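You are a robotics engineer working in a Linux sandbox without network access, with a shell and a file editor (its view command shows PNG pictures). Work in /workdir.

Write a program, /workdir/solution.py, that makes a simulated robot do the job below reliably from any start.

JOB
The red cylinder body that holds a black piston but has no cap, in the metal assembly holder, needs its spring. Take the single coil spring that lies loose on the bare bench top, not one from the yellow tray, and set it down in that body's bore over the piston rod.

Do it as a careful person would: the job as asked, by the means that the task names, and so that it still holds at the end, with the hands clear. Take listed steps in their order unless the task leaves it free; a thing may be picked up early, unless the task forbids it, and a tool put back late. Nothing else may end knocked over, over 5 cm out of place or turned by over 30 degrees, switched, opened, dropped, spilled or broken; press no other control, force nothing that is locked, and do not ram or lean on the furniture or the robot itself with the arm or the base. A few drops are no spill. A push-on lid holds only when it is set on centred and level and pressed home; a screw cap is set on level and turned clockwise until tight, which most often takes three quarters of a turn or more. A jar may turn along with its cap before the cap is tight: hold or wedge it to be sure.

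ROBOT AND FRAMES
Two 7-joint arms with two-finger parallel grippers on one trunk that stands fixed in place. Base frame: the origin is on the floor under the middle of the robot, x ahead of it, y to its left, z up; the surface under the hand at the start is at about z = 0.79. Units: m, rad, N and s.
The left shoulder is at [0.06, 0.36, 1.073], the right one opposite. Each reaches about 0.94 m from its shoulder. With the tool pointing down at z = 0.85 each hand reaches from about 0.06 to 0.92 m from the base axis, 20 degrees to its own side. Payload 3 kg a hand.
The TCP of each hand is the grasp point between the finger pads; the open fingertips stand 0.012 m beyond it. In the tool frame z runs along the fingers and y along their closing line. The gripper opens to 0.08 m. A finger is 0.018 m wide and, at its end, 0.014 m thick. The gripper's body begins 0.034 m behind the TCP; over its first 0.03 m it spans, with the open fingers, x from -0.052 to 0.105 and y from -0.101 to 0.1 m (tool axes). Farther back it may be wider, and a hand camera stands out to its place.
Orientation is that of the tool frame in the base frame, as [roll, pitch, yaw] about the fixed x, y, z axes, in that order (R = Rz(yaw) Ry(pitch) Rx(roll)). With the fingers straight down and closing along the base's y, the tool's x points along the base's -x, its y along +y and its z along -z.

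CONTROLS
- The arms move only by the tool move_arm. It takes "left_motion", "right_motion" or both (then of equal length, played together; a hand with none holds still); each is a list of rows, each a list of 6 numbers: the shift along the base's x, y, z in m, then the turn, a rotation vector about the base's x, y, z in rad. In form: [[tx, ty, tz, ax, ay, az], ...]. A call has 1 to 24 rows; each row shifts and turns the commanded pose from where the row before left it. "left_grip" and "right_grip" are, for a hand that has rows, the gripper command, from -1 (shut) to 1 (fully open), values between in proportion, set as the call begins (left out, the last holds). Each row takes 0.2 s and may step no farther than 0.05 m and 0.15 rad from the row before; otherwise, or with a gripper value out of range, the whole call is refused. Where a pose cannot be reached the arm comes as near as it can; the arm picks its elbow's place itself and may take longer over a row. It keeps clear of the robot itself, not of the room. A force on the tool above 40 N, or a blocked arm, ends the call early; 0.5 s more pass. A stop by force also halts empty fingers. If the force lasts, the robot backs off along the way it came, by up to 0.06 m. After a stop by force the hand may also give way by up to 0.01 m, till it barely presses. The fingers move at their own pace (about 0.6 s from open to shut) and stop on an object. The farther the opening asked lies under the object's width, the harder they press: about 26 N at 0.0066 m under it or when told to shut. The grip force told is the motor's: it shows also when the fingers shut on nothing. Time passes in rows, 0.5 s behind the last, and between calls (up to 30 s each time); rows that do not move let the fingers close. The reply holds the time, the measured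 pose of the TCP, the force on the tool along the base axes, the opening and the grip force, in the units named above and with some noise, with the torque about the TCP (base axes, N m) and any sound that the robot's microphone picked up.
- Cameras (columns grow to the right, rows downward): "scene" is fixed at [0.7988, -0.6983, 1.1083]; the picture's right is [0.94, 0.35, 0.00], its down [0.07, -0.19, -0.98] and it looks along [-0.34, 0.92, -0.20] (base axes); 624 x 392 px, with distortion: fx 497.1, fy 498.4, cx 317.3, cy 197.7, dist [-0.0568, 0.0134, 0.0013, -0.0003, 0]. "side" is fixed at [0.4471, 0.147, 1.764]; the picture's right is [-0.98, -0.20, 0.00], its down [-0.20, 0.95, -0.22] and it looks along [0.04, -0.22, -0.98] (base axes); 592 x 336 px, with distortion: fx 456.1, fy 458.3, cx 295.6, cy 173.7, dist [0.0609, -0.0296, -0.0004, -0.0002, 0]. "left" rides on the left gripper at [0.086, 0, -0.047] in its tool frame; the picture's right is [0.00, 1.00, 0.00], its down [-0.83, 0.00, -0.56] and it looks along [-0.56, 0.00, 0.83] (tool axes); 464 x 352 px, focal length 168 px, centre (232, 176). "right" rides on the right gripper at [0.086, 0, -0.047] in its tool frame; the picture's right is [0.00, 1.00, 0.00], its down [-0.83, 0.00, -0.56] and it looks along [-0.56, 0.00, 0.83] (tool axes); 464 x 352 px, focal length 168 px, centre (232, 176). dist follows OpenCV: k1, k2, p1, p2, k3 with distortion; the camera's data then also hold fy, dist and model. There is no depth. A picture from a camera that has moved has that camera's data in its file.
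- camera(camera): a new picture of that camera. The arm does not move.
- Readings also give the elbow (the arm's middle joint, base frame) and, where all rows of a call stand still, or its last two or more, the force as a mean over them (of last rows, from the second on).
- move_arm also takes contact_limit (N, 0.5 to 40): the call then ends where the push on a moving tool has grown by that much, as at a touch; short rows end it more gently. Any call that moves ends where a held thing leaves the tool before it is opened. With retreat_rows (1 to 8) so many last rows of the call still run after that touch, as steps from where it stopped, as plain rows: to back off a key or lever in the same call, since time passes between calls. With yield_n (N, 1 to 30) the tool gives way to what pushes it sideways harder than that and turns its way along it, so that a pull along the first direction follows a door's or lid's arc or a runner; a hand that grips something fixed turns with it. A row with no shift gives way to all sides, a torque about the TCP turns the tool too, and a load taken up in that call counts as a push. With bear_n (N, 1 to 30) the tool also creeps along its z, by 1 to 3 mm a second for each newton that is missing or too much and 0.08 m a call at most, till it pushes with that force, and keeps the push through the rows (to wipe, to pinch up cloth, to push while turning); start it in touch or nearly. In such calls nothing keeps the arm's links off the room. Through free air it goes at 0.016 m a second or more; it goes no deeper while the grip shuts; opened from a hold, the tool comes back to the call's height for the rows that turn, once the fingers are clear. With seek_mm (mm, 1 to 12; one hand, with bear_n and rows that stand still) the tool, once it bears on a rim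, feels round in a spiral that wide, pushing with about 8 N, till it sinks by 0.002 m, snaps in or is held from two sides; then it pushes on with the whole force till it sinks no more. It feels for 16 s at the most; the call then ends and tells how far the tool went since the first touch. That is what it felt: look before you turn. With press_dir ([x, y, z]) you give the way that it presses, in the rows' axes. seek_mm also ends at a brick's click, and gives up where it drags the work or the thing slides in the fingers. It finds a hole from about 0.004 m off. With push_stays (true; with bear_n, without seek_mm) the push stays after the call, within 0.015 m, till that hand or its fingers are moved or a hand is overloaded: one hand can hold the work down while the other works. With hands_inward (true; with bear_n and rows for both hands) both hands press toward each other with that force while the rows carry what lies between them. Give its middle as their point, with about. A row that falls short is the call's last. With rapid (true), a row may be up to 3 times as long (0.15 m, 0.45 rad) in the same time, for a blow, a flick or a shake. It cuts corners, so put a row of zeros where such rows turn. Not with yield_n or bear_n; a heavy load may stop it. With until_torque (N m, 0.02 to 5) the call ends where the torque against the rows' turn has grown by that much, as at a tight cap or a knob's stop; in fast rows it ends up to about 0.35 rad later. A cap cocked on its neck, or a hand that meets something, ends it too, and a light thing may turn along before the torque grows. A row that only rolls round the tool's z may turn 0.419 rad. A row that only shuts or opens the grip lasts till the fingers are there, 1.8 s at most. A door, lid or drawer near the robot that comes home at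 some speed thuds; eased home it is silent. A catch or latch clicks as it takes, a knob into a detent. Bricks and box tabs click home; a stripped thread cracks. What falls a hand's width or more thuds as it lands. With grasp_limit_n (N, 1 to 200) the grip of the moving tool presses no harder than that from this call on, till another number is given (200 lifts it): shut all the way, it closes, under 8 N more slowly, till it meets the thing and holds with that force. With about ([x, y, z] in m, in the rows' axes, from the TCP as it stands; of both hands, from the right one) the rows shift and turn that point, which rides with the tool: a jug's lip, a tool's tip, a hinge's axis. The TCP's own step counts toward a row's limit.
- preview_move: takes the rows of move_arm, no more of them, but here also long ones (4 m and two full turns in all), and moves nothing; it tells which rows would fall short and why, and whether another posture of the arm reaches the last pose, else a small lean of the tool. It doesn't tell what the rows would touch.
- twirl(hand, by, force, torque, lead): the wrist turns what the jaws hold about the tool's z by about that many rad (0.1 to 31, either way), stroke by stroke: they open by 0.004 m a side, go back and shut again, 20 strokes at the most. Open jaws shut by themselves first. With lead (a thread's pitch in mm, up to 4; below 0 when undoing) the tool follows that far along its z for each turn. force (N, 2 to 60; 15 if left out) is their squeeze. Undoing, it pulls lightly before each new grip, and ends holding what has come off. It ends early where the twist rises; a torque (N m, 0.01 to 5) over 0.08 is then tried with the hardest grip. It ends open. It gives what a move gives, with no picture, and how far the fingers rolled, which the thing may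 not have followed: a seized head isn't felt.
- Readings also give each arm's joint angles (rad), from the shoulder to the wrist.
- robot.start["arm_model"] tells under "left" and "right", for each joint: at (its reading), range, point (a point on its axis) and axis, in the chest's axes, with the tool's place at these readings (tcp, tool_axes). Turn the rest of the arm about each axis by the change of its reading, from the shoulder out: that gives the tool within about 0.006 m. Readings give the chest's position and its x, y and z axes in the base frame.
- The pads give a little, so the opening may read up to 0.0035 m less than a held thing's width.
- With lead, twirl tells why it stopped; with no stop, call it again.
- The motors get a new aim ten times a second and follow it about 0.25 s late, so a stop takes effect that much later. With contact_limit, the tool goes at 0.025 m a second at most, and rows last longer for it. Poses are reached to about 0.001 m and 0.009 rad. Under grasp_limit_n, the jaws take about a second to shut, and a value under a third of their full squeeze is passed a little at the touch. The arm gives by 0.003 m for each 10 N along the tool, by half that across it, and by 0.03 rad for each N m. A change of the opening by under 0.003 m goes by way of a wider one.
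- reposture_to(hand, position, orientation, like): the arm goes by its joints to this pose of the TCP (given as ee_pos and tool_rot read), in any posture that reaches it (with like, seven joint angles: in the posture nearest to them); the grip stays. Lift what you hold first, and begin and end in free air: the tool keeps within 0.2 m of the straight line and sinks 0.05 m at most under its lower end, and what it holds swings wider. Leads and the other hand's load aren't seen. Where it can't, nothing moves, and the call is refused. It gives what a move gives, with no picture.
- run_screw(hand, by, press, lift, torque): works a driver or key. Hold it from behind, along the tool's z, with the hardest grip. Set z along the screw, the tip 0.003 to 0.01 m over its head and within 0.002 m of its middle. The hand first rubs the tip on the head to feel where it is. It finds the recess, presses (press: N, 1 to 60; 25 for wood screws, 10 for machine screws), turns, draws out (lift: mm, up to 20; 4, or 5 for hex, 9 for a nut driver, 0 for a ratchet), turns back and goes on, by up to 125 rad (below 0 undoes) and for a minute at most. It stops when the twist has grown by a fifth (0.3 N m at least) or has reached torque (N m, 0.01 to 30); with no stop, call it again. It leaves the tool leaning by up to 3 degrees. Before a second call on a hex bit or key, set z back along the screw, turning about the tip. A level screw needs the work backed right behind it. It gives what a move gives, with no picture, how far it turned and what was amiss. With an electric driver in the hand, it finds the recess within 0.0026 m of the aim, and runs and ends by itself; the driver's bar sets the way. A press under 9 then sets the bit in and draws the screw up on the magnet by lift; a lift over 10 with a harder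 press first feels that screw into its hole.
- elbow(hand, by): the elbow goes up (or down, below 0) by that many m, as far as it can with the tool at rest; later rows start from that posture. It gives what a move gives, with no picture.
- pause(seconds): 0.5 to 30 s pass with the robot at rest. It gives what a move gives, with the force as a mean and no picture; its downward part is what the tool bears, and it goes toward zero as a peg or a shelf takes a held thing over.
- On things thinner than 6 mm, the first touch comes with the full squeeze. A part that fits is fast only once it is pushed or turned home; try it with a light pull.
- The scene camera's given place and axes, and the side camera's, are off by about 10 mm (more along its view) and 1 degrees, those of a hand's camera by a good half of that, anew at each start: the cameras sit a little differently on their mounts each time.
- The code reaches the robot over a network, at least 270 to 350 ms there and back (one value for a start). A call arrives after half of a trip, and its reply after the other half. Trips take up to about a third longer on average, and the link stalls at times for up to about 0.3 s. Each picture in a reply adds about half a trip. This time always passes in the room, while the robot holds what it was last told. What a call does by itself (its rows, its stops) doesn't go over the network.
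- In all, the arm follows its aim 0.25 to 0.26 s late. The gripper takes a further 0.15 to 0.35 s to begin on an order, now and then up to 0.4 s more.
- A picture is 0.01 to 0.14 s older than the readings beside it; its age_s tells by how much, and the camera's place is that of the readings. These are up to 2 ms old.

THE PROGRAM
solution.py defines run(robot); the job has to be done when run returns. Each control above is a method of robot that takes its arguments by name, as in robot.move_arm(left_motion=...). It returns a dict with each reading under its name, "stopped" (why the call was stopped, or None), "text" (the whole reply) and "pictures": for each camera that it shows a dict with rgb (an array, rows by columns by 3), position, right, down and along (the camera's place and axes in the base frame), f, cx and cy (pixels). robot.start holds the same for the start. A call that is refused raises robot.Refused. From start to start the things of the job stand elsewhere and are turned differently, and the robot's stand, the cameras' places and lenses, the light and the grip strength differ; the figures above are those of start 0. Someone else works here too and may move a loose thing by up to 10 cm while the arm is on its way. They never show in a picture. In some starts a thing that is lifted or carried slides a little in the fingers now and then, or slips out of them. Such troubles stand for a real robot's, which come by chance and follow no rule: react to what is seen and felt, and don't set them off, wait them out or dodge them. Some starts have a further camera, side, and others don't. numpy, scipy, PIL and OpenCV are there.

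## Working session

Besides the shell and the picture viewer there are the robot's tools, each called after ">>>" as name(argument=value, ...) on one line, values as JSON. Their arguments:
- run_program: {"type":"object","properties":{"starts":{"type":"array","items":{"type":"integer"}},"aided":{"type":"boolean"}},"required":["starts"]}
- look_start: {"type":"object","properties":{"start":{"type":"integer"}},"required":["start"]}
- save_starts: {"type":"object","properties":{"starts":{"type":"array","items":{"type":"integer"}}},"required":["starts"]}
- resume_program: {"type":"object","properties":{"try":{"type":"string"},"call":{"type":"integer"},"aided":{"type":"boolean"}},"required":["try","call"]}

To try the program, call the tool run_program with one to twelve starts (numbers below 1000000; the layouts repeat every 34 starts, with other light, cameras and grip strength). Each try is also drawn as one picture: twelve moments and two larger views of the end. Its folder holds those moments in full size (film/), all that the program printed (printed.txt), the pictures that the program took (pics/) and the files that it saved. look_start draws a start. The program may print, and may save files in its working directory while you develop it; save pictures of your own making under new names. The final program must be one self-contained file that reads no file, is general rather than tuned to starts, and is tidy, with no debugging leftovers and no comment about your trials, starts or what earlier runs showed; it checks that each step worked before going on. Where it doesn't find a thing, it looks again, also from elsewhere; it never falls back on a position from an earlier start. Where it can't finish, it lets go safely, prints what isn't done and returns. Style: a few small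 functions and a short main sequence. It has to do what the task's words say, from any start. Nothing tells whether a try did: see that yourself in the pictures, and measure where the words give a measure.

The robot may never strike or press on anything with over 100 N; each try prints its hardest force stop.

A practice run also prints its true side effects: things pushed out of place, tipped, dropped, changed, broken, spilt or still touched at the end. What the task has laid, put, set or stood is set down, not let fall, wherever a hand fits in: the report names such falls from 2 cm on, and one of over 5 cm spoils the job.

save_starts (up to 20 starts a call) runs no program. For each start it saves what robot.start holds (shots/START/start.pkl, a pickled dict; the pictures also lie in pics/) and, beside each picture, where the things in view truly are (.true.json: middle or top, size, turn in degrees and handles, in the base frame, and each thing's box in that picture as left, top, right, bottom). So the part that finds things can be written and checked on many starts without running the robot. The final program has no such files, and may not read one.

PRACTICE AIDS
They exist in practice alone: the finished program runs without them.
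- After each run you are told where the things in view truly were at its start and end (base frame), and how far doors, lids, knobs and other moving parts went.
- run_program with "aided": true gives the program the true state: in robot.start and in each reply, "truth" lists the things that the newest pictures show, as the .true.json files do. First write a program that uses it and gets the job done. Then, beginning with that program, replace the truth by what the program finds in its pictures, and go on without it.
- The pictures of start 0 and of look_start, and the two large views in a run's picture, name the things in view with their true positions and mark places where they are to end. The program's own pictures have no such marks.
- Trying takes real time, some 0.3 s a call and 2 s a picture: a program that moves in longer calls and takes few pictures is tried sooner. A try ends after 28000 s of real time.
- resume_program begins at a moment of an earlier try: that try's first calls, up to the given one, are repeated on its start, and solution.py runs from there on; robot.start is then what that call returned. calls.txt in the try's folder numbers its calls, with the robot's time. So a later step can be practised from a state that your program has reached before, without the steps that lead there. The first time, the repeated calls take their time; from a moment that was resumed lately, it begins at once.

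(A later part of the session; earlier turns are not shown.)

```bash
cd /workdir; cat > tab.py <<'E'
import pickle,json,glob,sys
for i in range(34):
    s=pickle.load(open(f'shots/{i}/start.pkl','rb'))
    T={}
    for f in glob.glob(f'shots/{i}/pics/*.true.json'):
        for t in json.load(open(f))['things']:
            T[(t['name'],tuple(t.get('centre',t.get('top'))))]=t
    print(i,list(s['pictures']),s['left_ee_pos'],s['right_ee_pos'],s['chest position'])
    for (n,c),t in T.items():
        if any(k in n for k in ('spring','bore','piston','cap','tray')) and 'button' not in n and 'shuttle' not in n: print('    ',n,c,t.get('size'),t.get('yaw'),t.get('tilt'))
E
python tab.py
```

```text
0 ['scene', 'right', 'left', 'side'] [0.5687, 0.2585, 1.0897] [0.4929, -0.2147, 1.0502] [0.0001, -0.0001, 1.0729]
     coil spring (0.421, 0.099, 0.798) [0.017, 0.017, 0.017] 52.0 0
     holder body bore (0.772, -0.095, 0.82) [0.02, 0.02] -90.0 None
     wide-bore cylinder body (0.631, 0.268, 0.972) [0.04, 0.04, 0.025] 10.0 0
     fallen cylinder cap (0.666, -0.162, 0.795) [0.04, 0.04, 0.01] -70.0 180
     wide-bore cylinder body (0.772, -0.095, 0.829) [0.04, 0.04, 0.025] -75.0 0
     wide piston (0.772, -0.095, 0.831) [0.019, 0.019, 0.023] -90.0 0
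1 ['scene', 'right', 'left', 'side'] [0.4988, 0.1333, 1.1053] [0.5028, -0.2509, 1.0841] [-0.0001, -0.0001, 1.0731]
     coil spring (0.341, -0.091, 0.798) [0.017, 0.017, 0.017] 23.0 0
     holder body bore (0.822, -0.095, 0.82) [0.02, 0.02] -90.0 None
     wide-bore cylinder body (0.681, 0.268, 0.972) [0.04, 0.04, 0.025] 10.0 0
     fallen cylinder cap (0.716, -0.162, 0.795) [0.04, 0.04, 0.01] -70.0 180
     wide-bore cylinder body (0.822, -0.095, 0.829) [0.04, 0.04, 0.025] -75.0 0
     wide piston (0.822, -0.095, 0.831) [0.019, 0.019, 0.023] -90.0 0
2 ['scene', 'right', 'left', 'side'] [0.5948, 0.1768, 1.0378] [0.4915, -0.2611, 1.0468] [0.0001, 0.0, 1.0729]
     coil spring (0.512, -0.059, 0.798) [0.017, 0.017, 0.017] -2.0 0
     holder body bore (0.822, -0.045, 0.82) [0.02, 0.02] -90.0 None
     wide-bore cylinder body (0.681, 0.318, 0.972) [0.04, 0.04, 0.025] 10.0 0
     fallen cylinder cap (0.716, -0.112, 0.795) [0.04, 0.04, 0.01] -70.0 180
     wide-bore cylinder body (0.822, -0.045, 0.829) [0.04, 0.04, 0.025] -75.0 0
     wide piston (0.822, -0.045, 0.831) [0.019, 0.019, 0.023] -90.0 0
3 ['scene', 'right', 'left', 'side'] [0.665, 0.0276, 1.0448] [0.4243, -0.3322, 1.1179] [0.0, 0.0002, 1.0731]
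     coil spring (0.304, -0.266, 0.798) [0.017, 0.017, 0.017] -96.0 0
     holder body bore (0.772, -0.045, 0.82) [0.02, 0.02] -90.0 None
     wide-bore cylinder body (0.772, -0.045, 0.829) [0.04, 0.04, 0.025] -75.0 0
     wide piston (0.773, -0.045, 0.831) [0.019, 0.019, 0.023] -90.0 0
     fallen cylinder cap (0.666, -0.112, 0.795) [0.04, 0.04, 0.01] -70.0 180
     wide-bore cylinder body (0.631, 0.318, 0.972) [0.04, 0.04, 0.025] 10.0 0
4 ['scene', 'right', 'left', 'side'] [0.5313, 0.0918, 1.0336] [0.4834, -0.3202, 1.0705] [0.0, 0.0001, 1.0729]
     coil spring (0.321, -0.196, 0.798) [0.017, 0.017, 0.017] 48.0 0
     holder body bore (0.772, -0.045, 0.82) [0.02, 0.02] -90.0 None
     wide-bore cylinder body (0.631, 0.318, 0.972) [0.04, 0.04, 0.025] 10.0 0
     fallen cylinder cap (0.666, -0.112, 0.795) [0.04, 0.04, 0.01] -70.0 180
     wide-bore cylinder body (0.772, -0.045, 0.829) [0.04, 0.04, 0.025] -75.0 0
     wide piston (0.772, -0.045, 0.831) [0.019, 0.019, 0.023] -90.0 0
5 ['scene', 'right', 'left', 'side'] [0.5783, 0.2402, 1.1044] [0.5471, -0.2003, 1.1003] [-0.0002, 0.0001, 1.0729]
     coil spring (0.432, 0.065, 0.798) [0.017, 0.017, 0.017] 173.0 0
     holder body bore (0.872, -0.045, 0.82) [0.02, 0.02] -90.0 None
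     wide-bore cylinder body (0.731, 0.318, 0.972) [0.04, 0.04, 0.025] 10.0 0
     fallen cylinder cap (0.766, -0.112, 0.795) [0.04, 0.04, 0.01] -70.0 180
6 ['scene', 'right', 'left', 'side'] [0.536, 0.1965, 1.1125] [0.5887, -0.218, 1.071] [0.0, -0.0001, 1.0733]
     coil spring (0.535, 0.076, 0.798) [0.017, 0.017, 0.017] 106.0 0
     holder body bore (0.872, -0.045, 0.82) [0.02, 0.02] -90.0 None
     wide-bore cylinder body (0.731, 0.318, 0.972) [0.04, 0.04, 0.025] 10.0 0
     fallen cylinder cap (0.766, -0.112, 0.795) [0.04, 0.04, 0.01] -70.0 180
     wide-bore cylinder body (0.872, -0.045, 0.829) [0.04, 0.04, 0.025] -75.0 0
     wide piston (0.872, -0.045, 0.831) [0.019, 0.019, 0.023] -90.0 0
7 ['scene', 'right', 'left', 'side'] [0.57, 0.175, 1.0314] [0.4628, -0.284, 1.0546] [-0.0001, 0.0001, 1.0731]
     coil spring (0.389, -0.038, 0.798) [0.017, 0.017, 0.017] 72.0 0
     holder body bore (0.822, -0.095, 0.82) [0.02, 0.02] -90.0 None
     wide-bore cylinder body (0.681, 0.268, 0.972) [0.04, 0.04, 0.025] 10.0 0
     fallen cylinder cap (0.716, -0.162, 0.795) [0.04, 0.04, 0.01] -70.0 180
     wide-bore cylinder body (0.822, -0.095, 0.829) [0.04, 0.04, 0.025] -75.0 0
     wide piston (0.822, -0.095, 0.831) [0.019, 0.019, 0.023] -90.0 0
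8 ['scene', 'right', 'left', 'side'] [0.5918, 0.1902, 1.1313] [0.583, -0.2171, 1.0716] [0.0001, -0.0001, 1.073]
     coil spring (0.311, 0.01, 0.798) [0.017, 0.017, 0.017] -30.0 0
     holder body bore (0.772, -0.045, 0.82) [0.02, 0.02] -90.0 None
     wide-bore cylinder body (0.631, 0.318, 0.972) [0.04, 0.04, 0.025] 10.0 0
     fallen cylinder cap (0.666, -0.112, 0.795) [0.04, 0.04, 0.01] -70.0 180
     wide-bore cylinder body (0.772, -0.045, 0.829) [0.04, 0.04, 0.025] -75.0 0
     wide piston (0.772, -0.045, 0.831) [0.019, 0.019, 0.023] -90.0 0
     cylinder cap (0.973, -0.303, 0.914) [0.04, 0.04, 0.01] -154.0 0
     cylinder cap (0.973, -0.303, 0.904) [0.04, 0.04, 0.01] 169.0 0
     cylinder cap (0.973, -0.303, 0.894) [0.04, 0.04, 0.01] 132.0 0
9 ['scene', 'right', 'left', 'side'] [0.5275, 0.1659, 1.0469] [0.5774, -0.3495, 1.1043] [-0.0001, 0.0001, 1.0731]
     coil spring (0.418, -0.142, 0.798) [0.017, 0.017, 0.017] 80.0 0
     holder body bore (0.872, -0.045, 0.82) [0.02, 0.02] -90.0 None
     wide-bore cylinder body (0.731, 0.318, 0.972) [0.04, 0.04, 0.025] 10.0 0
     fallen cylinder cap (0.766, -0.112, 0.795) [0.04, 0.04, 0.01] -70.0 180
10 ['scene', 'right', 'left', 'side'] [0.6859, 0.1294, 1.0776] [0.4533, -0.2831, 1.0697] [-0.0001, 0.0001, 1.0732]
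     coil spring (0.395, -0.244, 0.798) [0.017, 0.017, 0.017] 68.0 0
     holder body bore (0.822, -0.045, 0.82) [0.02, 0.02] -90.0 None
     wide-bore cylinder body (0.681, 0.318, 0.972) [0.04, 0.04, 0.025] 10.0 0
     wide-bore cylinder body (0.822, -0.045, 0.829) [0.04, 0.04, 0.025] -75.0 0
     wide piston (0.822, -0.045, 0.831) [0.019, 0.019, 0.023] -90.0 0
     fallen cylinder cap (0.716, -0.112, 0.795) [0.04, 0.04, 0.01] -70.0 180
11 ['scene', 'right', 'left', 'side'] [0.5, 0.1519, 1.0868] [0.5575, -0.3813, 1.098] [-0.0001, 0.0, 1.073]
     coil spring (0.468, -0.14, 0.798) [0.017, 0.017, 0.017] -33.0 0
     holder body bore (0.772, -0.045, 0.82) [0.02, 0.02] -90.0 None
     wide-bore cylinder body (0.631, 0.318, 0.972) [0.04, 0.04, 0.025] 10.0 0
     fallen cylinder cap (0.666, -0.112, 0.795) [0.04, 0.04, 0.01] -70.0 180
     wide-bore cylinder body (0.772, -0.045, 0.829) [0.04, 0.04, 0.025] -75.0 0
     wide piston (0.773, -0.045, 0.831) [0.019, 0.019, 0.023] -90.0 0
12 ['scene', 'right', 'left', 'side'] [0.491, 0.1943, 1.1329] [0.4697, -0.31, 1.0818] [0.0001, -0.0001, 1.0731]
     coil spring (0.518, -0.047, 0.798) [0.017, 0.017, 0.017] 100.0 0
     holder body bore (0.822, -0.095, 0.82) [0.02, 0.02] -90.0 None
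     wide-bore cylinder body (0.681, 0.268, 0.972) [0.04, 0.04, 0.025] 10.0 0
     fallen cylinder cap (0.716, -0.162, 0.795) [0.04, 0.04, 0.01] -70.0 180
13 ['scene', 'right', 'left', 'side'] [0.5326, 0.2464, 1.1322] [0.4886, -0.213, 1.0811] [-0.0002, -0.0001, 1.073]
     coil spring (0.44, 0.011, 0.798) [0.017, 0.017, 0.017] -71.0 0
     holder body bore (0.822, -0.045, 0.82) [0.02, 0.02] -90.0 None
     wide-bore cylinder body (0.681, 0.318, 0.972) [0.04, 0.04, 0.025] 10.0 0
     fallen cylinder cap (0.716, -0.112, 0.795) [0.04, 0.04, 0.01] -70.0 180
14 ['scene', 'right', 'left', 'side'] [0.5055, 0.226, 1.1136] [0.4635, -0.2249, 1.1351] [-0.0, -0.0, 1.073]
     coil spring (0.472, 0.069, 0.798) [0.017, 0.017, 0.017] -13.0 0
     holder body bore (0.872, -0.045, 0.82) [0.02, 0.02] -90.0 None
     wide-bore cylinder body (0.731, 0.318, 0.972) [0.04, 0.04, 0.025] 10.0 0
15 ['scene', 'right', 'left', 'side'] [0.5486, 0.2153, 1.0989] [0.5749, -0.2666, 1.113] [0.0001, 0.0002, 1.073]
     coil spring (0.513, 0.116, 0.798) [0.017, 0.017, 0.017] -30.0 0
     holder body bore (0.822, -0.045, 0.82) [0.02, 0.02] -90.0 None
     wide-bore cylinder body (0.681, 0.318, 0.972) [0.04, 0.04, 0.025] 10.0 0
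     fallen cylinder cap (0.716, -0.112, 0.795) [0.04, 0.04, 0.01] -70.0 180
     wide-bore cylinder body (0.822, -0.045, 0.829) [0.04, 0.04, 0.025] -75.0 0
     wide piston (0.822, -0.045, 0.831) [0.019, 0.019, 0.023] -90.0 0
16 ['scene', 'right', 'left', 'side'] [0.6116, 0.2489, 1.0621] [0.588, -0.3314, 1.0361] [0.0, 0.0002, 1.0729]
     coil spring (0.386, -0.024, 0.798) [0.017, 0.017, 0.017] 54.0 0
     holder body bore (0.772, -0.045, 0.82) [0.02, 0.02] -90.0 None
     wide-bore cylinder body (0.631, 0.318, 0.972) [0.04, 0.04, 0.025] 10.0 0
     fallen cylinder cap (0.666, -0.112, 0.795) [0.04, 0.04, 0.01] -70.0 180
     wide-bore cylinder body (0.772, -0.045, 0.829) [0.04, 0.04, 0.025] -75.0 0
17 ['scene', 'right', 'left', 'side'] [0.4089, 0.038, 1.0807] [0.5517, -0.4208, 1.0737] [0.0001, -0.0001, 1.0728]
     coil spring (0.402, -0.316, 0.798) [0.017, 0.017, 0.017] -46.0 0
     holder body bore (0.872, -0.045, 0.82) [0.02, 0.02] -90.0 None
     wide-bore cylinder body (0.731, 0.318, 0.972) [0.04, 0.04, 0.025] 10.0 0
18 ['scene', 'right', 'left', 'side'] [0.4899, 0.1713, 1.1015] [0.4876, -0.198, 1.0314] [0.0002, -0.0001, 1.073]
     coil spring (0.336, -0.007, 0.798) [0.017, 0.017, 0.017] -78.0 0
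     holder body bore (0.822, -0.045, 0.82) [0.02, 0.02] -90.0 None
     wide-bore cylinder body (0.681, 0.318, 0.972) [0.04, 0.04, 0.025] 10.0 0
     fallen cylinder cap (0.716, -0.112, 0.795) [0.04, 0.04, 0.01] -70.0 180
     wide-bore cylinder body (0.822, -0.045, 0.829) [0.04, 0.04, 0.025] -75.0 0
     wide piston (0.822, -0.045, 0.831) [0.019, 0.019, 0.023] -90.0 0
19 ['scene', 'right', 'left', 'side'] [0.5496, 0.1489, 1.0793] [0.4821, -0.2715, 1.0467] [0.0001, -0.0001, 1.073]
     coil spring (0.434, -0.055, 0.798) [0.017, 0.017, 0.017] -9.0 0
     holder body bore (0.772, -0.045, 0.82) [0.02, 0.02] -90.0 None
     wide-bore cylinder body (0.631, 0.318, 0.972) [0.04, 0.04, 0.025] 10.0 0
     fallen cylinder cap (0.666, -0.112, 0.795) [0.04, 0.04, 0.01] -70.0 180
     wide-bore cylinder body (0.772, -0.045, 0.829) [0.04, 0.04, 0.025] -75.0 0
     wide piston (0.772, -0.045, 0.831) [0.019, 0.019, 0.023] -90.0 0
20 ['scene', 'right', 'left', 'side'] [0.5627, 0.3396, 1.1295] [0.5763, -0.1349, 1.0884] [0.0001, -0.0001, 1.0729]
     coil spring (0.277, 0.115, 0.798) [0.017, 0.017, 0.017] -15.0 0
     holder body bore (0.773, 0.005, 0.82) [0.02, 0.02] -90.0 None
     wide-bore cylinder body (0.631, 0.368, 0.972) [0.04, 0.04, 0.025] 10.0 0
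     fallen cylinder cap (0.666, -0.062, 0.795) [0.04, 0.04, 0.01] -70.0 180
     wide-bore cylinder body (0.773, 0.005, 0.829) [0.04, 0.04, 0.025] -75.0 0
     wide piston (0.773, 0.005, 0.831) [0.019, 0.019, 0.023] -90.0 0
     cylinder cap (0.973, -0.253, 0.914) [0.04, 0.04, 0.01] -154.0 0
21 ['scene', 'right', 'left', 'side'] [0.5169, 0.1765, 1.1018] [0.5494, -0.1837, 1.13] [-0.0001, 0.0002, 1.0729]
     coil spring (0.289, 0.033, 0.798) [0.017, 0.017, 0.017] -70.0 0
     holder body bore (0.822, -0.045, 0.82) [0.02, 0.02] -90.0 None
     wide-bore cylinder body (0.681, 0.318, 0.972) [0.04, 0.04, 0.025] 10.0 0
     fallen cylinder cap (0.716, -0.112, 0.795) [0.04, 0.04, 0.01] -70.0 180
     wide-bore cylinder body (0.822, -0.045, 0.829) [0.04, 0.04, 0.025] -75.0 0
     wide piston (0.822, -0.045, 0.831) [0.019, 0.019, 0.023] -90.0 0
22 ['scene', 'right', 'left', 'side'] [0.5331, 0.2073, 1.0568] [0.4913, -0.1646, 1.0554] [0.0001, -0.0001, 1.0729]
     coil spring (0.501, 0.079, 0.798) [0.017, 0.017, 0.017] -33.0 0
     holder body bore (0.822, -0.045, 0.82) [0.02, 0.02] -90.0 None
     wide-bore cylinder body (0.681, 0.318, 0.972) [0.04, 0.04, 0.025] 10.0 0
     fallen cylinder cap (0.716, -0.112, 0.795) [0.04, 0.04, 0.01] -70.0 180
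     wide-bore cylinder body (0.822, -0.045, 0.829) [0.04, 0.04, 0.025] -75.0 0
     wide piston (0.822, -0.045, 0.831) [0.019, 0.019, 0.023] -90.0 0
23 ['scene', 'right', 'left', 'side'] [0.5525, 0.2395, 1.0902] [0.5251, -0.2628, 1.0732] [-0.0001, 0.0001, 1.0729]
     coil spring (0.31, -0.031, 0.798) [0.017, 0.017, 0.017] 151.0 0
     holder body bore (0.822, -0.045, 0.82) [0.02, 0.02] -90.0 None
     wide-bore cylinder body (0.681, 0.318, 0.972) [0.04, 0.04, 0.025] 10.0 0
     fallen cylinder cap (0.716, -0.112, 0.795) [0.04, 0.04, 0.01] -70.0 180
     wide-bore cylinder body (0.822, -0.045, 0.829) [0.04, 0.04, 0.025] -75.0 0
     wide piston (0.822, -0.045, 0.831) [0.019, 0.019, 0.023] -90.0 0
24 ['scene', 'right', 'left', 'side'] [0.5025, 0.1611, 1.1119] [0.4974, -0.2374, 1.0723] [0.0, -0.0, 1.073]
     coil spring (0.3, -0.094, 0.798) [0.017, 0.017, 0.017] 20.0 0
     holder body bore (0.772, -0.045, 0.82) [0.02, 0.02] -90.0 None
     wide-bore cylinder body (0.631, 0.318, 0.972) [0.04, 0.04, 0.025] 10.0 0
     fallen cylinder cap (0.666, -0.112, 0.795) [0.04, 0.04, 0.01] -70.0 180
     wide-bore cylinder body (0.772, -0.045, 0.829) [0.04, 0.04, 0.025] -75.0 0
     wide piston (0.772, -0.045, 0.831) [0.019, 0.019, 0.023] -90.0 0
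25 ['scene', 'right', 'left', 'side'] [0.4072, 0.0524, 1.1136] [0.4826, -0.403, 1.0689] [-0.0, 0.0001, 1.0732]
     coil spring (0.559, -0.329, 0.798) [0.017, 0.017, 0.017] -112.0 0
     holder body bore (0.872, -0.045, 0.82) [0.02, 0.02] -90.0 None
     wide-bore cylinder body (0.731, 0.318, 0.972) [0.04, 0.04, 0.025] 10.0 0
26 ['scene', 'right', 'left', 'side'] [0.6439, 0.2369, 1.035] [0.6192, -0.2783, 1.1321] [0.0, -0.0001, 1.0729]
     coil spring (0.534, 0.035, 0.798) [0.017, 0.017, 0.017] -87.0 0
     holder body bore (0.872, -0.045, 0.82) [0.02, 0.02] -90.0 None
     wide-bore cylinder body (0.731, 0.318, 0.972) [0.04, 0.04, 0.025] 10.0 0
     fallen cylinder cap (0.766, -0.112, 0.795) [0.04, 0.04, 0.01] -70.0 180
     wide-bore cylinder body (0.872, -0.045, 0.829) [0.04, 0.04, 0.025] -75.0 0
     wide piston (0.873, -0.045, 0.831) [0.019, 0.019, 0.023] -90.0 0
27 ['scene', 'right', 'left', 'side'] [0.4723, 0.2196, 1.1274] [0.5255, -0.222, 1.0538] [-0.0001, -0.0, 1.0729]
     coil spring (0.426, 0.159, 0.798) [0.017, 0.017, 0.017] 116.0 0
     holder body bore (0.772, -0.045, 0.82) [0.02, 0.02] -90.0 None
     wide-bore cylinder body (0.631, 0.318, 0.972) [0.04, 0.04, 0.025] 10.0 0
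     fallen cylinder cap (0.666, -0.112, 0.795) [0.04, 0.04, 0.01] -70.0 180
     wide-bore cylinder body (0.772, -0.045, 0.829) [0.04, 0.04, 0.025] -75.0 0
     wide piston (0.773, -0.045, 0.831) [0.019, 0.019, 0.023] -90.0 0
28 ['scene', 'right', 'left', 'side'] [0.5945, 0.2823, 1.0584] [0.6018, -0.2992, 1.0691] [0.0001, -0.0, 1.0732]
     coil spring (0.382, 0.005, 0.798) [0.017, 0.017, 0.017] -164.0 0
     holder body bore (0.822, -0.045, 0.82) [0.02, 0.02] -90.0 None
     wide-bore cylinder body (0.681, 0.318, 0.972) [0.04, 0.04, 0.025] 10.0 0
     fallen cylinder cap (0.716, -0.112, 0.795) [0.04, 0.04, 0.01] -70.0 180
     wide-bore cylinder body (0.822, -0.045, 0.829) [0.04, 0.04, 0.025] -75.0 0
     wide piston (0.822, -0.045, 0.831) [0.019, 0.019, 0.023] -90.0 0
29 ['scene', 'right', 'left', 'side'] [0.5788, 0.185, 1.0906] [0.4549, -0.3001, 1.0443] [0.0, -0.0, 1.073]
     coil spring (0.48, -0.067, 0.798) [0.017, 0.017, 0.017] 95.0 0
     holder body bore (0.772, -0.095, 0.82) [0.02, 0.02] -90.0 None
     wide-bore cylinder body (0.631, 0.268, 0.972) [0.04, 0.04, 0.025] 10.0 0
     fallen cylinder cap (0.666, -0.162, 0.795) [0.04, 0.04, 0.01] -70.0 180
     wide-bore cylinder body (0.772, -0.095, 0.829) [0.04, 0.04, 0.025] -75.0 0
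     wide piston (0.773, -0.095, 0.831) [0.019, 0.019, 0.023] -90.0 0
30 ['scene', 'right', 'left', 'side'] [0.4943, 0.1745, 1.1283] [0.641, -0.2508, 1.1396] [0.0001, 0.0002, 1.0729]
     coil spring (0.324, -0.044, 0.798) [0.017, 0.017, 0.017] 5.0 0
     holder body bore (0.773, 0.005, 0.82) [0.02, 0.02] -90.0 None
     wide-bore cylinder body (0.631, 0.368, 0.972) [0.04, 0.04, 0.025] 10.0 0
     fallen cylinder cap (0.666, -0.062, 0.795) [0.04, 0.04, 0.01] -70.0 180
     cylinder cap (0.973, -0.253, 0.914) [0.04, 0.04, 0.01] -154.0 0
     cylinder cap (0.973, -0.253, 0.904) [0.04, 0.04, 0.01] 169.0 0
     cylinder cap (0.973, -0.253, 0.894) [0.04, 0.04, 0.01] 132.0 0
     cylinder cap (0.973, -0.253, 0.884) [0.04, 0.04, 0.01] 95.0 0
     cylinder cap (0.973, -0.253, 0.874) [0.04, 0.04, 0.01] 58.0 0
     wide-bore cylinder body (0.773, 0.005, 0.829) [0.04, 0.04, 0.025] -75.0 0
     wide piston (0.773, 0.005, 0.831) [0.019, 0.019, 0.023] -90.0 0
31 ['scene', 'right', 'left', 'side'] [0.6694, 0.1573, 1.0313] [0.5521, -0.2765, 1.0737] [0.0001, 0.0002, 1.073]
     coil spring (0.584, -0.121, 0.798) [0.017, 0.017, 0.017] -122.0 0
     holder body bore (0.872, -0.045, 0.82) [0.02, 0.02] -90.0 None
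     wide-bore cylinder body (0.731, 0.318, 0.972) [0.04, 0.04, 0.025] 10.0 0
     wide-bore cylinder body (0.872, -0.045, 0.829) [0.04, 0.04, 0.025] -75.0 0
     wide piston (0.873, -0.045, 0.831) [0.019, 0.019, 0.023] -90.0 0
     fallen cylinder cap (0.766, -0.112, 0.795) [0.04, 0.04, 0.01] -70.0 180
32 ['scene', 'right', 'left', 'side'] [0.5839, 0.1598, 1.0713] [0.5988, -0.3293, 1.121] [-0.0, 0.0002, 1.0729]
     coil spring (0.555, 0.022, 0.798) [0.017, 0.017, 0.017] -61.0 0
     holder body bore (0.872, -0.095, 0.82) [0.02, 0.02] -90.0 None
     wide-bore cylinder body (0.731, 0.268, 0.972) [0.04, 0.04, 0.025] 10.0 0
     fallen cylinder cap (0.766, -0.162, 0.795) [0.04, 0.04, 0.01] -70.0 180
33 ['scene', 'right', 'left', 'side'] [0.483, 0.2933, 1.1386] [0.539, -0.1953, 1.0886] [0.0001, 0.0001, 1.0731]
     coil spring (0.443, 0.075, 0.798) [0.017, 0.017, 0.017] -73.0 0
     holder body bore (0.773, 0.005, 0.82) [0.02, 0.02] -90.0 None
     wide-bore cylinder body (0.631, 0.368, 0.972) [0.04, 0.04, 0.025] 10.0 0
     fallen cylinder cap (0.666, -0.062, 0.795) [0.04, 0.04, 0.01] -70.0 180
     wide-bore cylinder body (0.773, 0.005, 0.829) [0.04, 0.04, 0.025] -75.0 0
     wide piston (0.773, 0.005, 0.831) [0.019, 0.019, 0.023] -90.0 0
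```

```bash
cd /workdir; cat > mont.py <<'E'
import sys,cv2,numpy as np
def mont(files,out,cols=3,scale=1,labels=None):
    ims=[cv2.imread(f) if isinstance(f,str) else f for f in files]
    ims=[cv2.resize(i,None,fx=scale,fy=scale,interpolation=cv2.INTER_CUBIC) for i in ims]
    h=max(i.shape[0] for i in ims);w=max(i.shape[1] for i in ims)
    R=(len(ims)+cols-1)//cols
    M=np.zeros((R*h,cols*w,3),np.uint8)
    for k,i in enumerate(ims):
        i=i.copy()
        if labels: cv2.putText(i,str(labels[k]),(3,14),0,0.5,(0,255,255),1)
        M[k//cols*h:k//cols*h+i.shape[0],k%cols*w:k%cols*w+i.shape[1]]=i
    cv2.imwrite(out,M)
E
mkdir -p v; python -c "
from mont import *
S=[0,1,5,17,25,20,30,14,3]
for c in ['scene','side','right']:
    mont([f'shots/{i}/pics/000_{c}.png' for i in S],f'v/{c}.png',3,1,S)
"
```

```text
(no output)
```

View /workdir/v/scene.png

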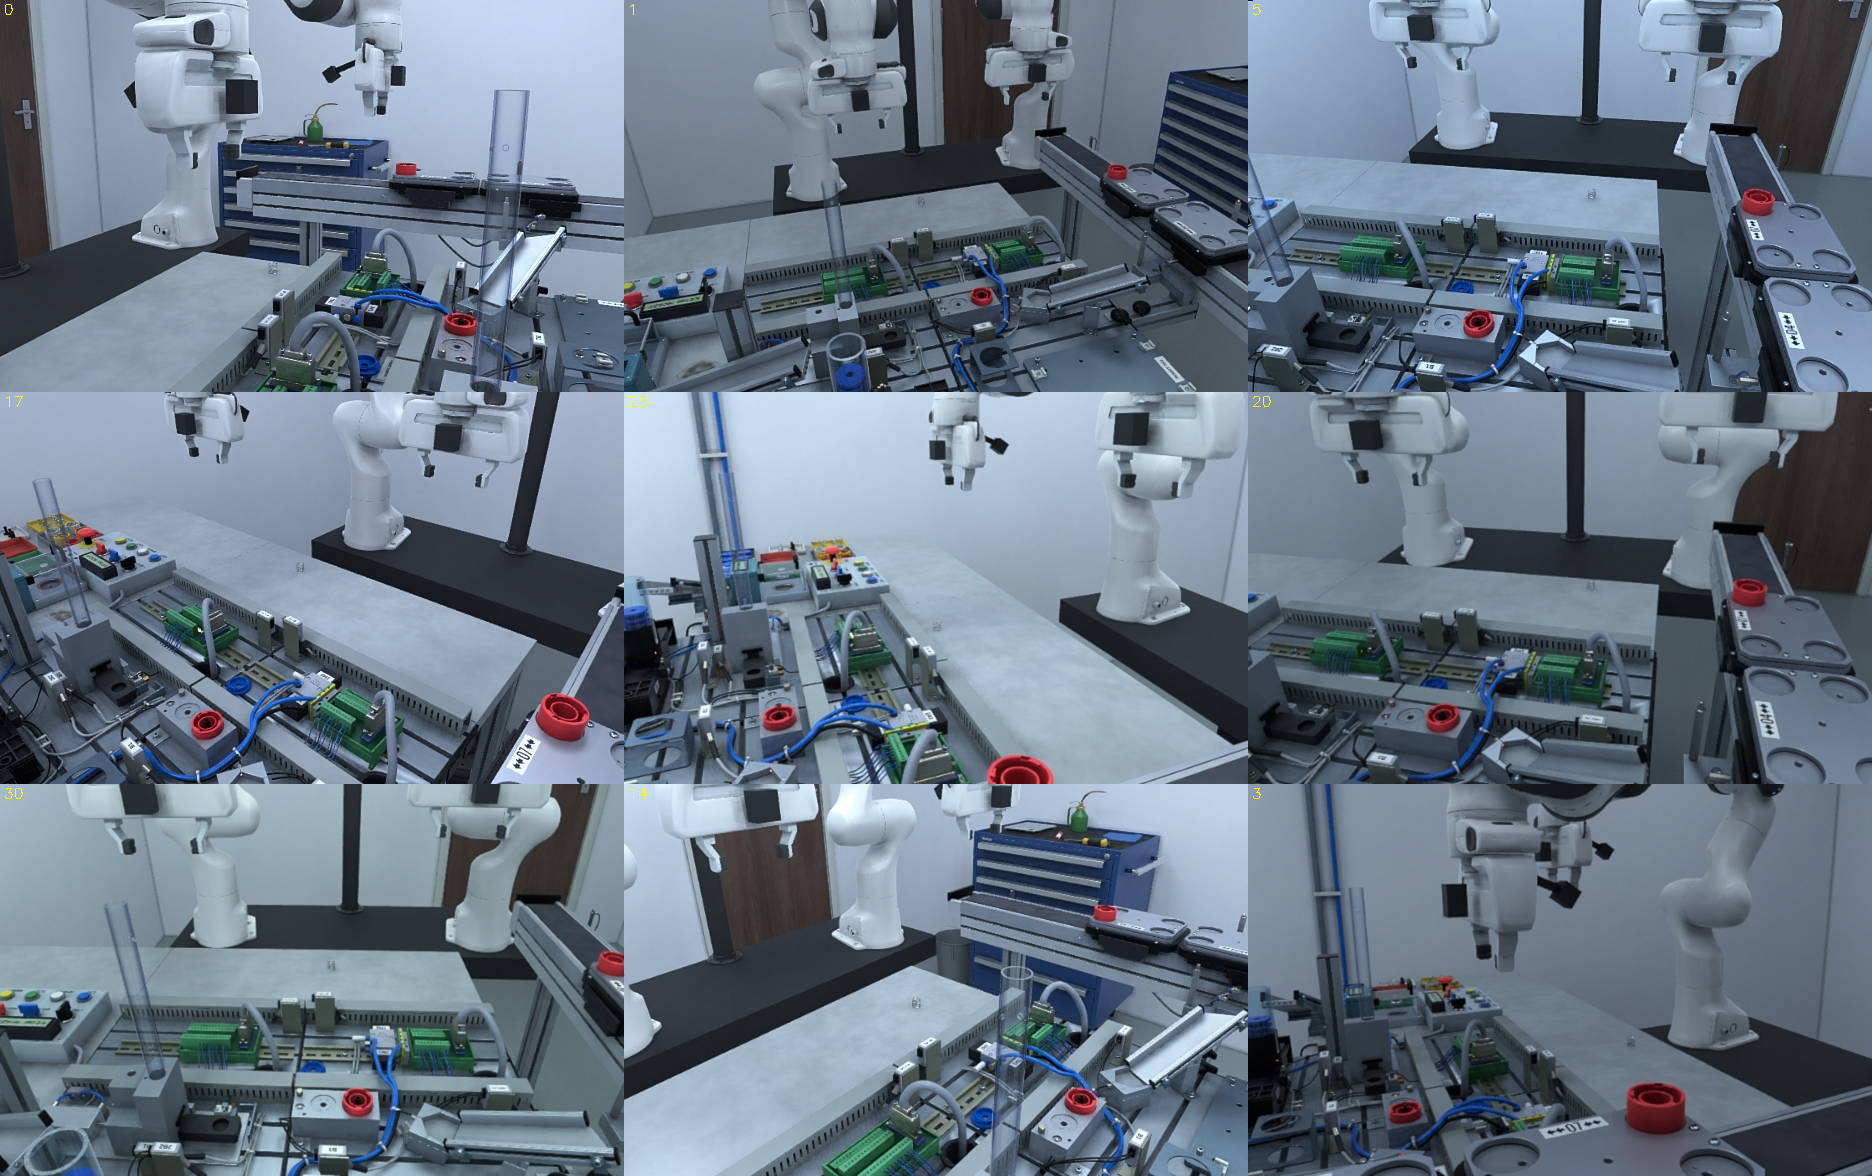

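View /workdir/v/side.png

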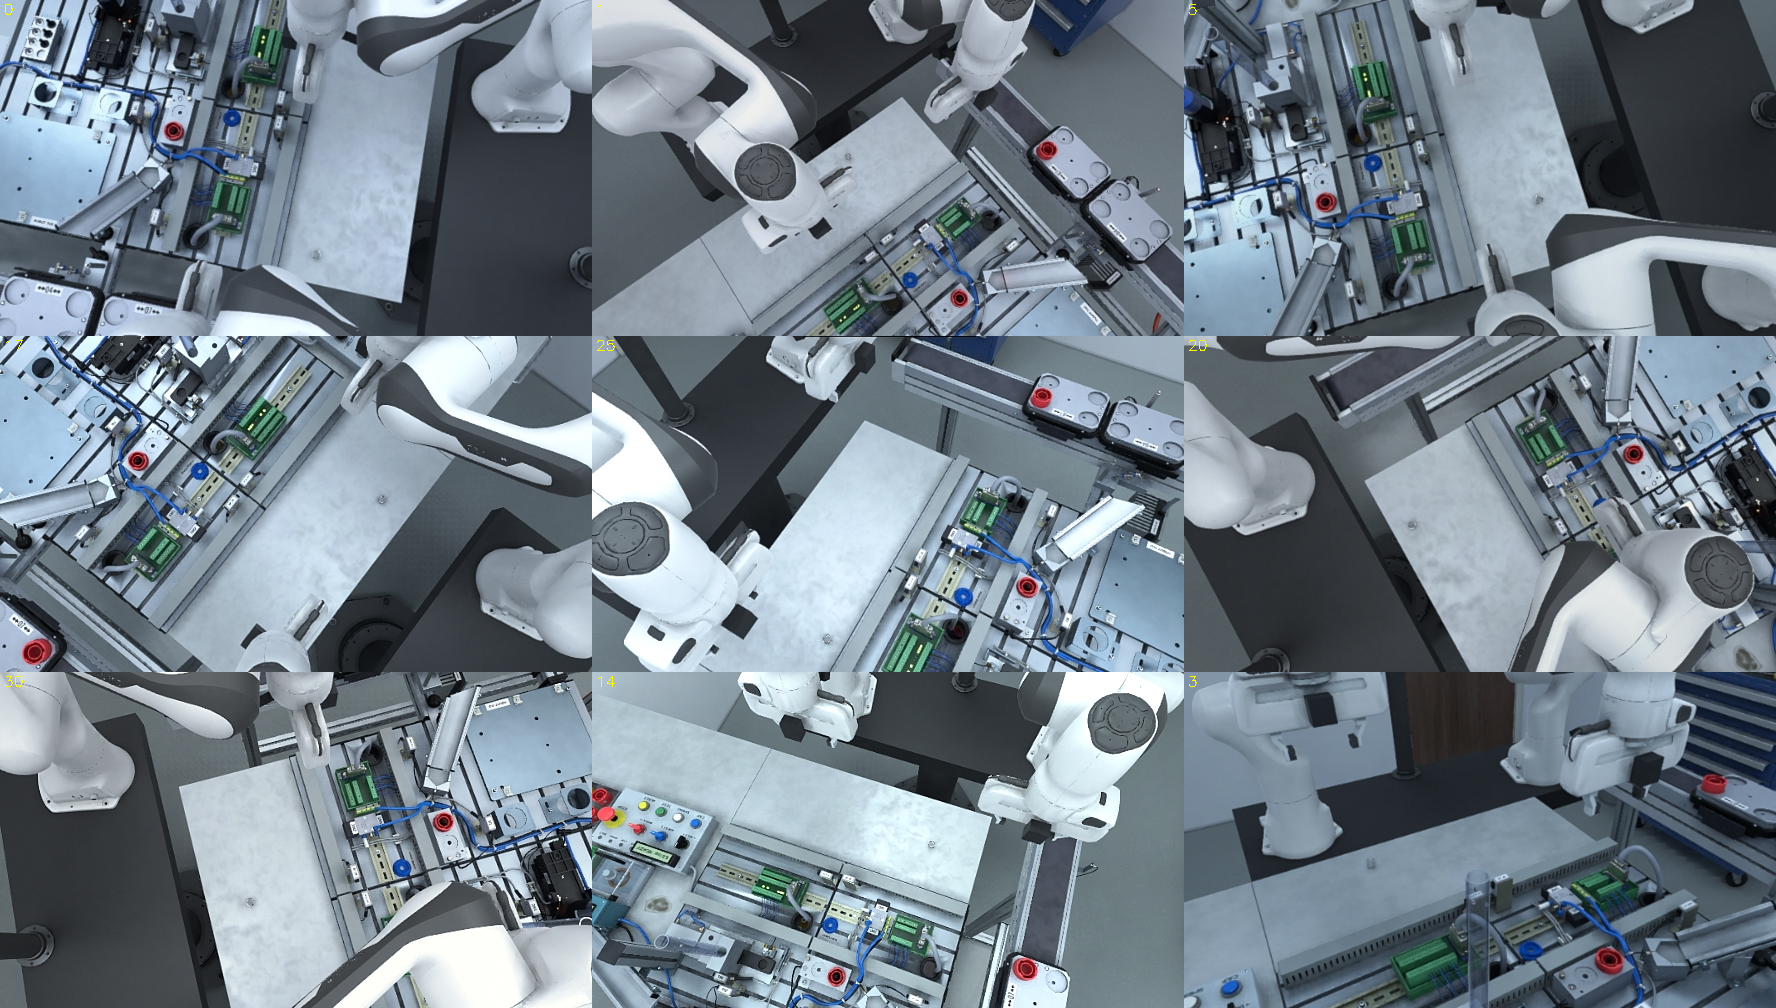

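View /workdir/v/right.png

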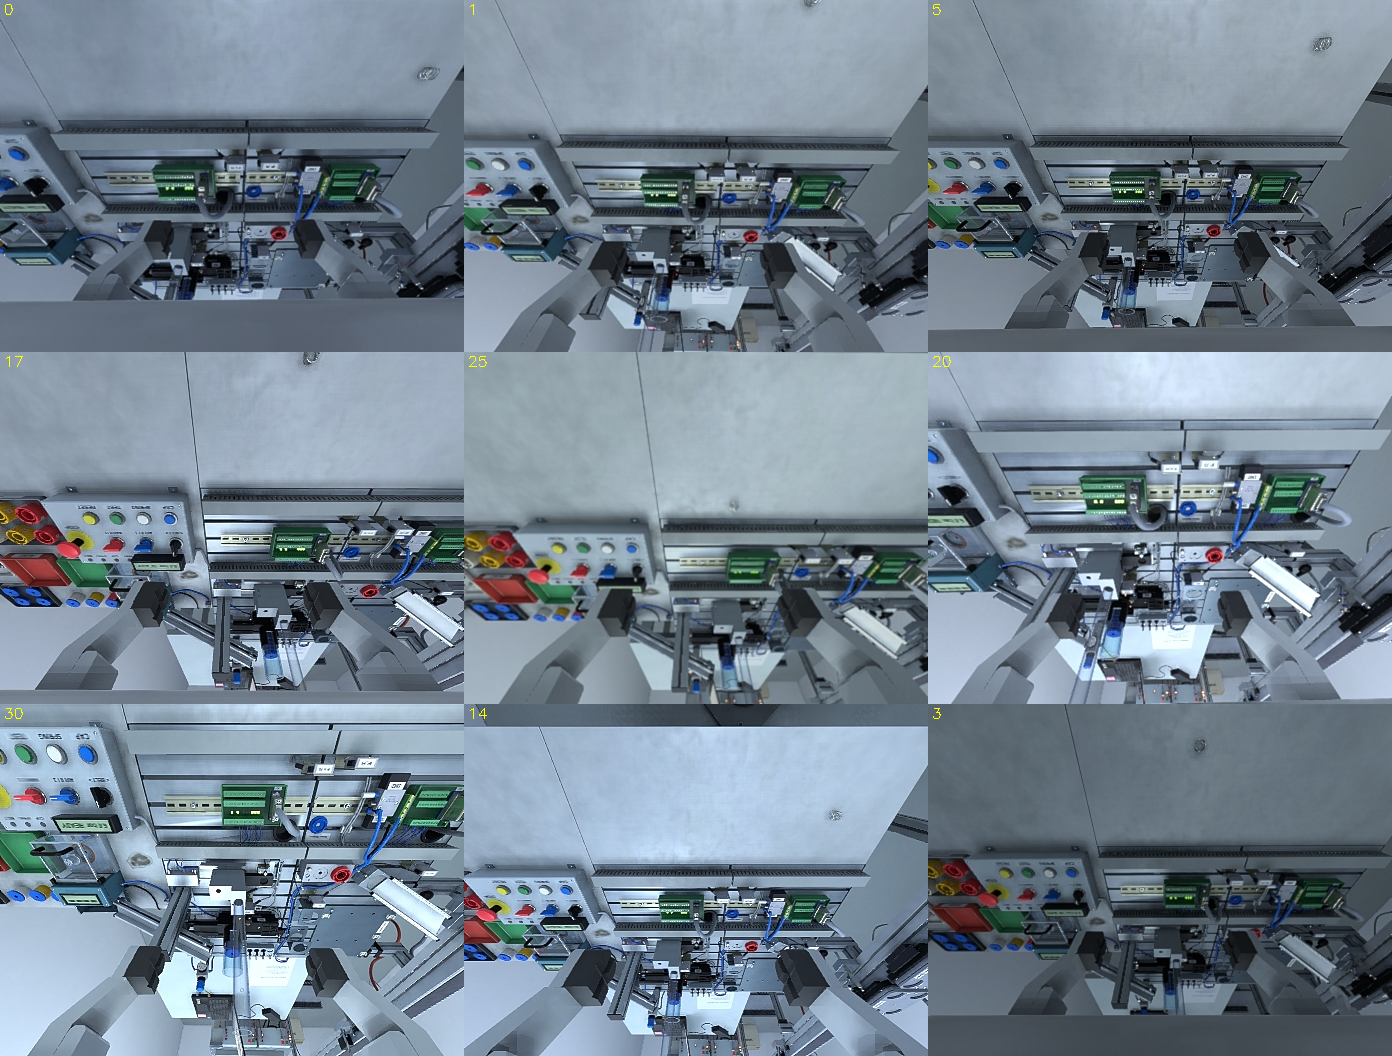

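```bash
cd /workdir; cat > camtab.py <<'E'
import pickle,numpy as np
from scipy.spatial.transform import Rotation as Ro
np.set_printoptions(precision=4,suppress=True,linewidth=200)
for i in range(34):
    s=pickle.load(open(f'shots/{i}/start.pkl','rb'))
    o=[]
    for h in ['right','left']:
        p=s['pictures'][h];R=Ro.from_euler('xyz',s[h+'_tool_rot']).as_matrix()
        o+=[R.T@(p['position']-s[h+'_ee_pos']),R.T@p['along'],p['f'],p['rgb'].shape[:2],p.get('dist')]
    print(i,*o)
E
python camtab.py; python -c "
from mont import *
a=cv2.imread('shots/17/pics/000_scene.png')
b=cv2.imread('shots/5/pics/000_scene.png')
mont([a[270:390,150:270],a[272:392,504:624],b[270:390,170:290],b[160:220,315:375].repeat(2,0).repeat(2,1)],'v/a.png',4,4)
"
```

```text
0 [ 0.0859 -0.0014 -0.0475] [-0.5628  0.0008  0.8266] 168.5 (352, 464) None [ 0.0851 -0.0005 -0.0477] [-0.5627 -0.001   0.8266] 168.5 (352, 464) None
1 [ 0.0858 -0.0018 -0.0476] [-0.5618 -0.0006  0.8273] 168.5 (352, 464) None [ 0.0846 -0.     -0.048 ] [-0.5617 -0.0006  0.8274] 168.5 (352, 464) None
2 [ 0.0853  0.0017 -0.0476] [-0.5618 -0.0003  0.8273] 168.5 (352, 464) None [ 0.0864  0.0006 -0.048 ] [-0.5622 -0.0003  0.827 ] 168.5 (352, 464) None
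3 [ 0.0842  0.0006 -0.0474] [-0.5615 -0.0015  0.8274] 168.5 (352, 464) None [ 0.0859  0.0007 -0.0476] [-0.5617 -0.0019  0.8274] 168.5 (352, 464) None
4 [ 0.0873 -0.0001 -0.0476] [-0.563  -0.0011  0.8264] 168.5 (352, 464) None [ 0.0857 -0.0008 -0.0477] [-0.5632 -0.001   0.8263] 168.5 (352, 464) None
5 [ 0.0873  0.0004 -0.0477] [-0.5624 -0.0018  0.8268] 168.5 (352, 464) None [ 0.0861 -0.0003 -0.0478] [-0.5629 -0.0028  0.8265] 168.5 (352, 464) None
6 [ 0.0854 -0.0012 -0.0477] [-0.5621 -0.0007  0.8271] 168.5 (352, 464) None [ 0.0852 -0.0002 -0.0478] [-0.5625  0.0006  0.8268] 168.5 (352, 464) None
7 [ 0.0853  0.001  -0.0472] [-0.5622 -0.0012  0.8271] 168.5 (352, 464) None [ 0.0859  0.0008 -0.0479] [-0.5623 -0.0009  0.827 ] 168.5 (352, 464) None
8 [ 0.0851  0.0015 -0.0476] [-0.5621 -0.0002  0.827 ] 168.5 (352, 464) None [ 0.0863  0.0004 -0.0481] [-0.5619  0.0004  0.8272] 168.5 (352, 464) None
9 [ 0.0864  0.0013 -0.0479] [-0.5623 -0.0007  0.827 ] 168.5 (352, 464) None [ 0.0867 -0.0002 -0.0479] [-0.5621 -0.0004  0.8271] 168.5 (352, 464) None
10 [ 0.0843  0.0003 -0.0477] [-0.5633  0.0001  0.8262] 168.5 (352, 464) None [ 0.0859  0.001  -0.0482] [-0.5639 -0.0008  0.8258] 168.5 (352, 464) None
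11 [ 0.085  -0.001  -0.0473] [-0.5629 -0.0011  0.8265] 168.5 (352, 464) None [ 0.0854  0.     -0.0478] [-0.5626 -0.0013  0.8267] 168.5 (352, 464) None
12 [ 0.0867  0.0008 -0.0476] [-0.5625 -0.0005  0.8269] 168.5 (352, 464) None [ 0.0865 -0.0004 -0.0477] [-0.5627 -0.0009  0.8267] 168.5 (352, 464) None
13 [ 0.0871 -0.0001 -0.0479] [-0.5621 -0.0008  0.8271] 168.5 (352, 464) None [ 0.0859 -0.001  -0.0481] [-0.5622  0.0005  0.8271] 168.5 (352, 464) None
14 [ 0.0867 -0.001  -0.0474] [-0.5614 -0.0008  0.8276] 168.5 (352, 464) None [ 0.0856 -0.0003 -0.0478] [-0.5614 -0.0013  0.8276] 168.5 (352, 464) None
15 [ 0.0865 -0.0007 -0.0475] [-0.5624  0.0006  0.8268] 168.5 (352, 464) None [ 0.0851 -0.0008 -0.0477] [-0.5626  0.0012  0.8268] 168.5 (352, 464) None
16 [ 0.0849  0.0012 -0.0474] [-0.563  -0.0004  0.8265] 168.5 (352, 464) None [ 0.0865  0.0007 -0.0477] [-0.5631 -0.0004  0.8264] 168.5 (352, 464) None
17 [ 0.0847 -0.0012 -0.0479] [-0.5617  0.002   0.8273] 168.5 (352, 464) None [ 0.085   0.0005 -0.048 ] [-0.5616  0.0017  0.8274] 168.5 (352, 464) None
18 [ 0.0867 -0.0013 -0.0477] [-0.562  -0.0013  0.8271] 168.5 (352, 464) None [ 0.0851 -0.0005 -0.0477] [-0.5623 -0.0015  0.8269] 168.5 (352, 464) None
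19 [ 0.0867  0.0012 -0.0479] [-0.5615  0.0016  0.8275] 168.5 (352, 464) None [ 0.0865 -0.0002 -0.0478] [-0.5615  0.001   0.8275] 168.5 (352, 464) None
20 [ 0.0863  0.0012 -0.0476] [-0.5619  0.0002  0.8272] 168.5 (352, 464) None [ 0.0865 -0.0004 -0.0479] [-0.562  -0.0016  0.8272] 168.5 (352, 464) None
21 [ 0.0871  0.0006 -0.0478] [-0.5631  0.0015  0.8264] 168.5 (352, 464) None [ 0.0859 -0.0005 -0.048 ] [-0.5632  0.001   0.8264] 168.5 (352, 464) None
22 [ 0.0855  0.0017 -0.0478] [-0.561  -0.0016  0.8278] 168.5 (352, 464) None [ 0.0865  0.0003 -0.0479] [-0.5614 -0.0003  0.8276] 168.5 (352, 464) None
23 [ 0.0854  0.0013 -0.0476] [-0.5611 -0.0004  0.8278] 168.5 (352, 464) None [ 0.0869  0.0005 -0.0472] [-0.5615  0.0009  0.8274] 168.5 (352, 464) None
24 [ 0.0847  0.0012 -0.0477] [-0.562  -0.0001  0.8271] 168.5 (352, 464) None [ 0.0861  0.0005 -0.048 ] [-0.5625  0.0005  0.8268] 168.5 (352, 464) None
25 [ 0.0857 -0.0015 -0.0478] [-0.5623  0.0007  0.827 ] 168.5 (352, 464) None [ 0.085  -0.0003 -0.0479] [-0.5626 -0.0001  0.8267] 168.5 (352, 464) None
26 [ 0.0844 -0.0005 -0.0477] [-0.5627 -0.0009  0.8267] 168.5 (352, 464) None [ 0.0855  0.0008 -0.0477] [-0.5626  0.0001  0.8268] 168.5 (352, 464) None
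27 [ 0.087   0.0005 -0.0477] [-0.5619  0.0003  0.8272] 168.5 (352, 464) None [ 0.0861 -0.0004 -0.0476] [-0.562   0.0003  0.8271] 168.5 (352, 464) None
28 [ 0.0863  0.0013 -0.0477] [-0.5623 -0.0015  0.8269] 168.5 (352, 464) None [ 0.0863 -0.0001 -0.0479] [-0.5624 -0.0013  0.8269] 168.5 (352, 464) None
29 [ 0.0865 -0.0006 -0.0476] [-0.5633  0.001   0.8263] 168.5 (352, 464) None [ 0.0856 -0.0005 -0.0477] [-0.5636  0.0009  0.8261] 168.5 (352, 464) None
30 [ 0.0866  0.0008 -0.048 ] [-0.5617 -0.0013  0.8273] 168.5 (352, 464) None [ 0.0865 -0.0001 -0.0479] [-0.562  -0.0011  0.8271] 168.5 (352, 464) None
31 [ 0.0844 -0.0006 -0.0474] [-0.5629 -0.0003  0.8266] 168.5 (352, 464) None [ 0.0853  0.0008 -0.0478] [-0.5624  0.      0.8269] 168.5 (352, 464) None
32 [ 0.0871  0.0001 -0.0473] [-0.5614  0.0008  0.8275] 168.5 (352, 464) None [ 0.086  -0.0008 -0.0479] [-0.5614 -0.0001  0.8275] 168.5 (352, 464) None
33 [ 0.0844 -0.0006 -0.0477] [-0.5615 -0.0015  0.8275] 168.5 (352, 464) None [ 0.0852  0.0009 -0.048 ] [-0.5617 -0.0008  0.8273] 168.5 (352, 464) None
```

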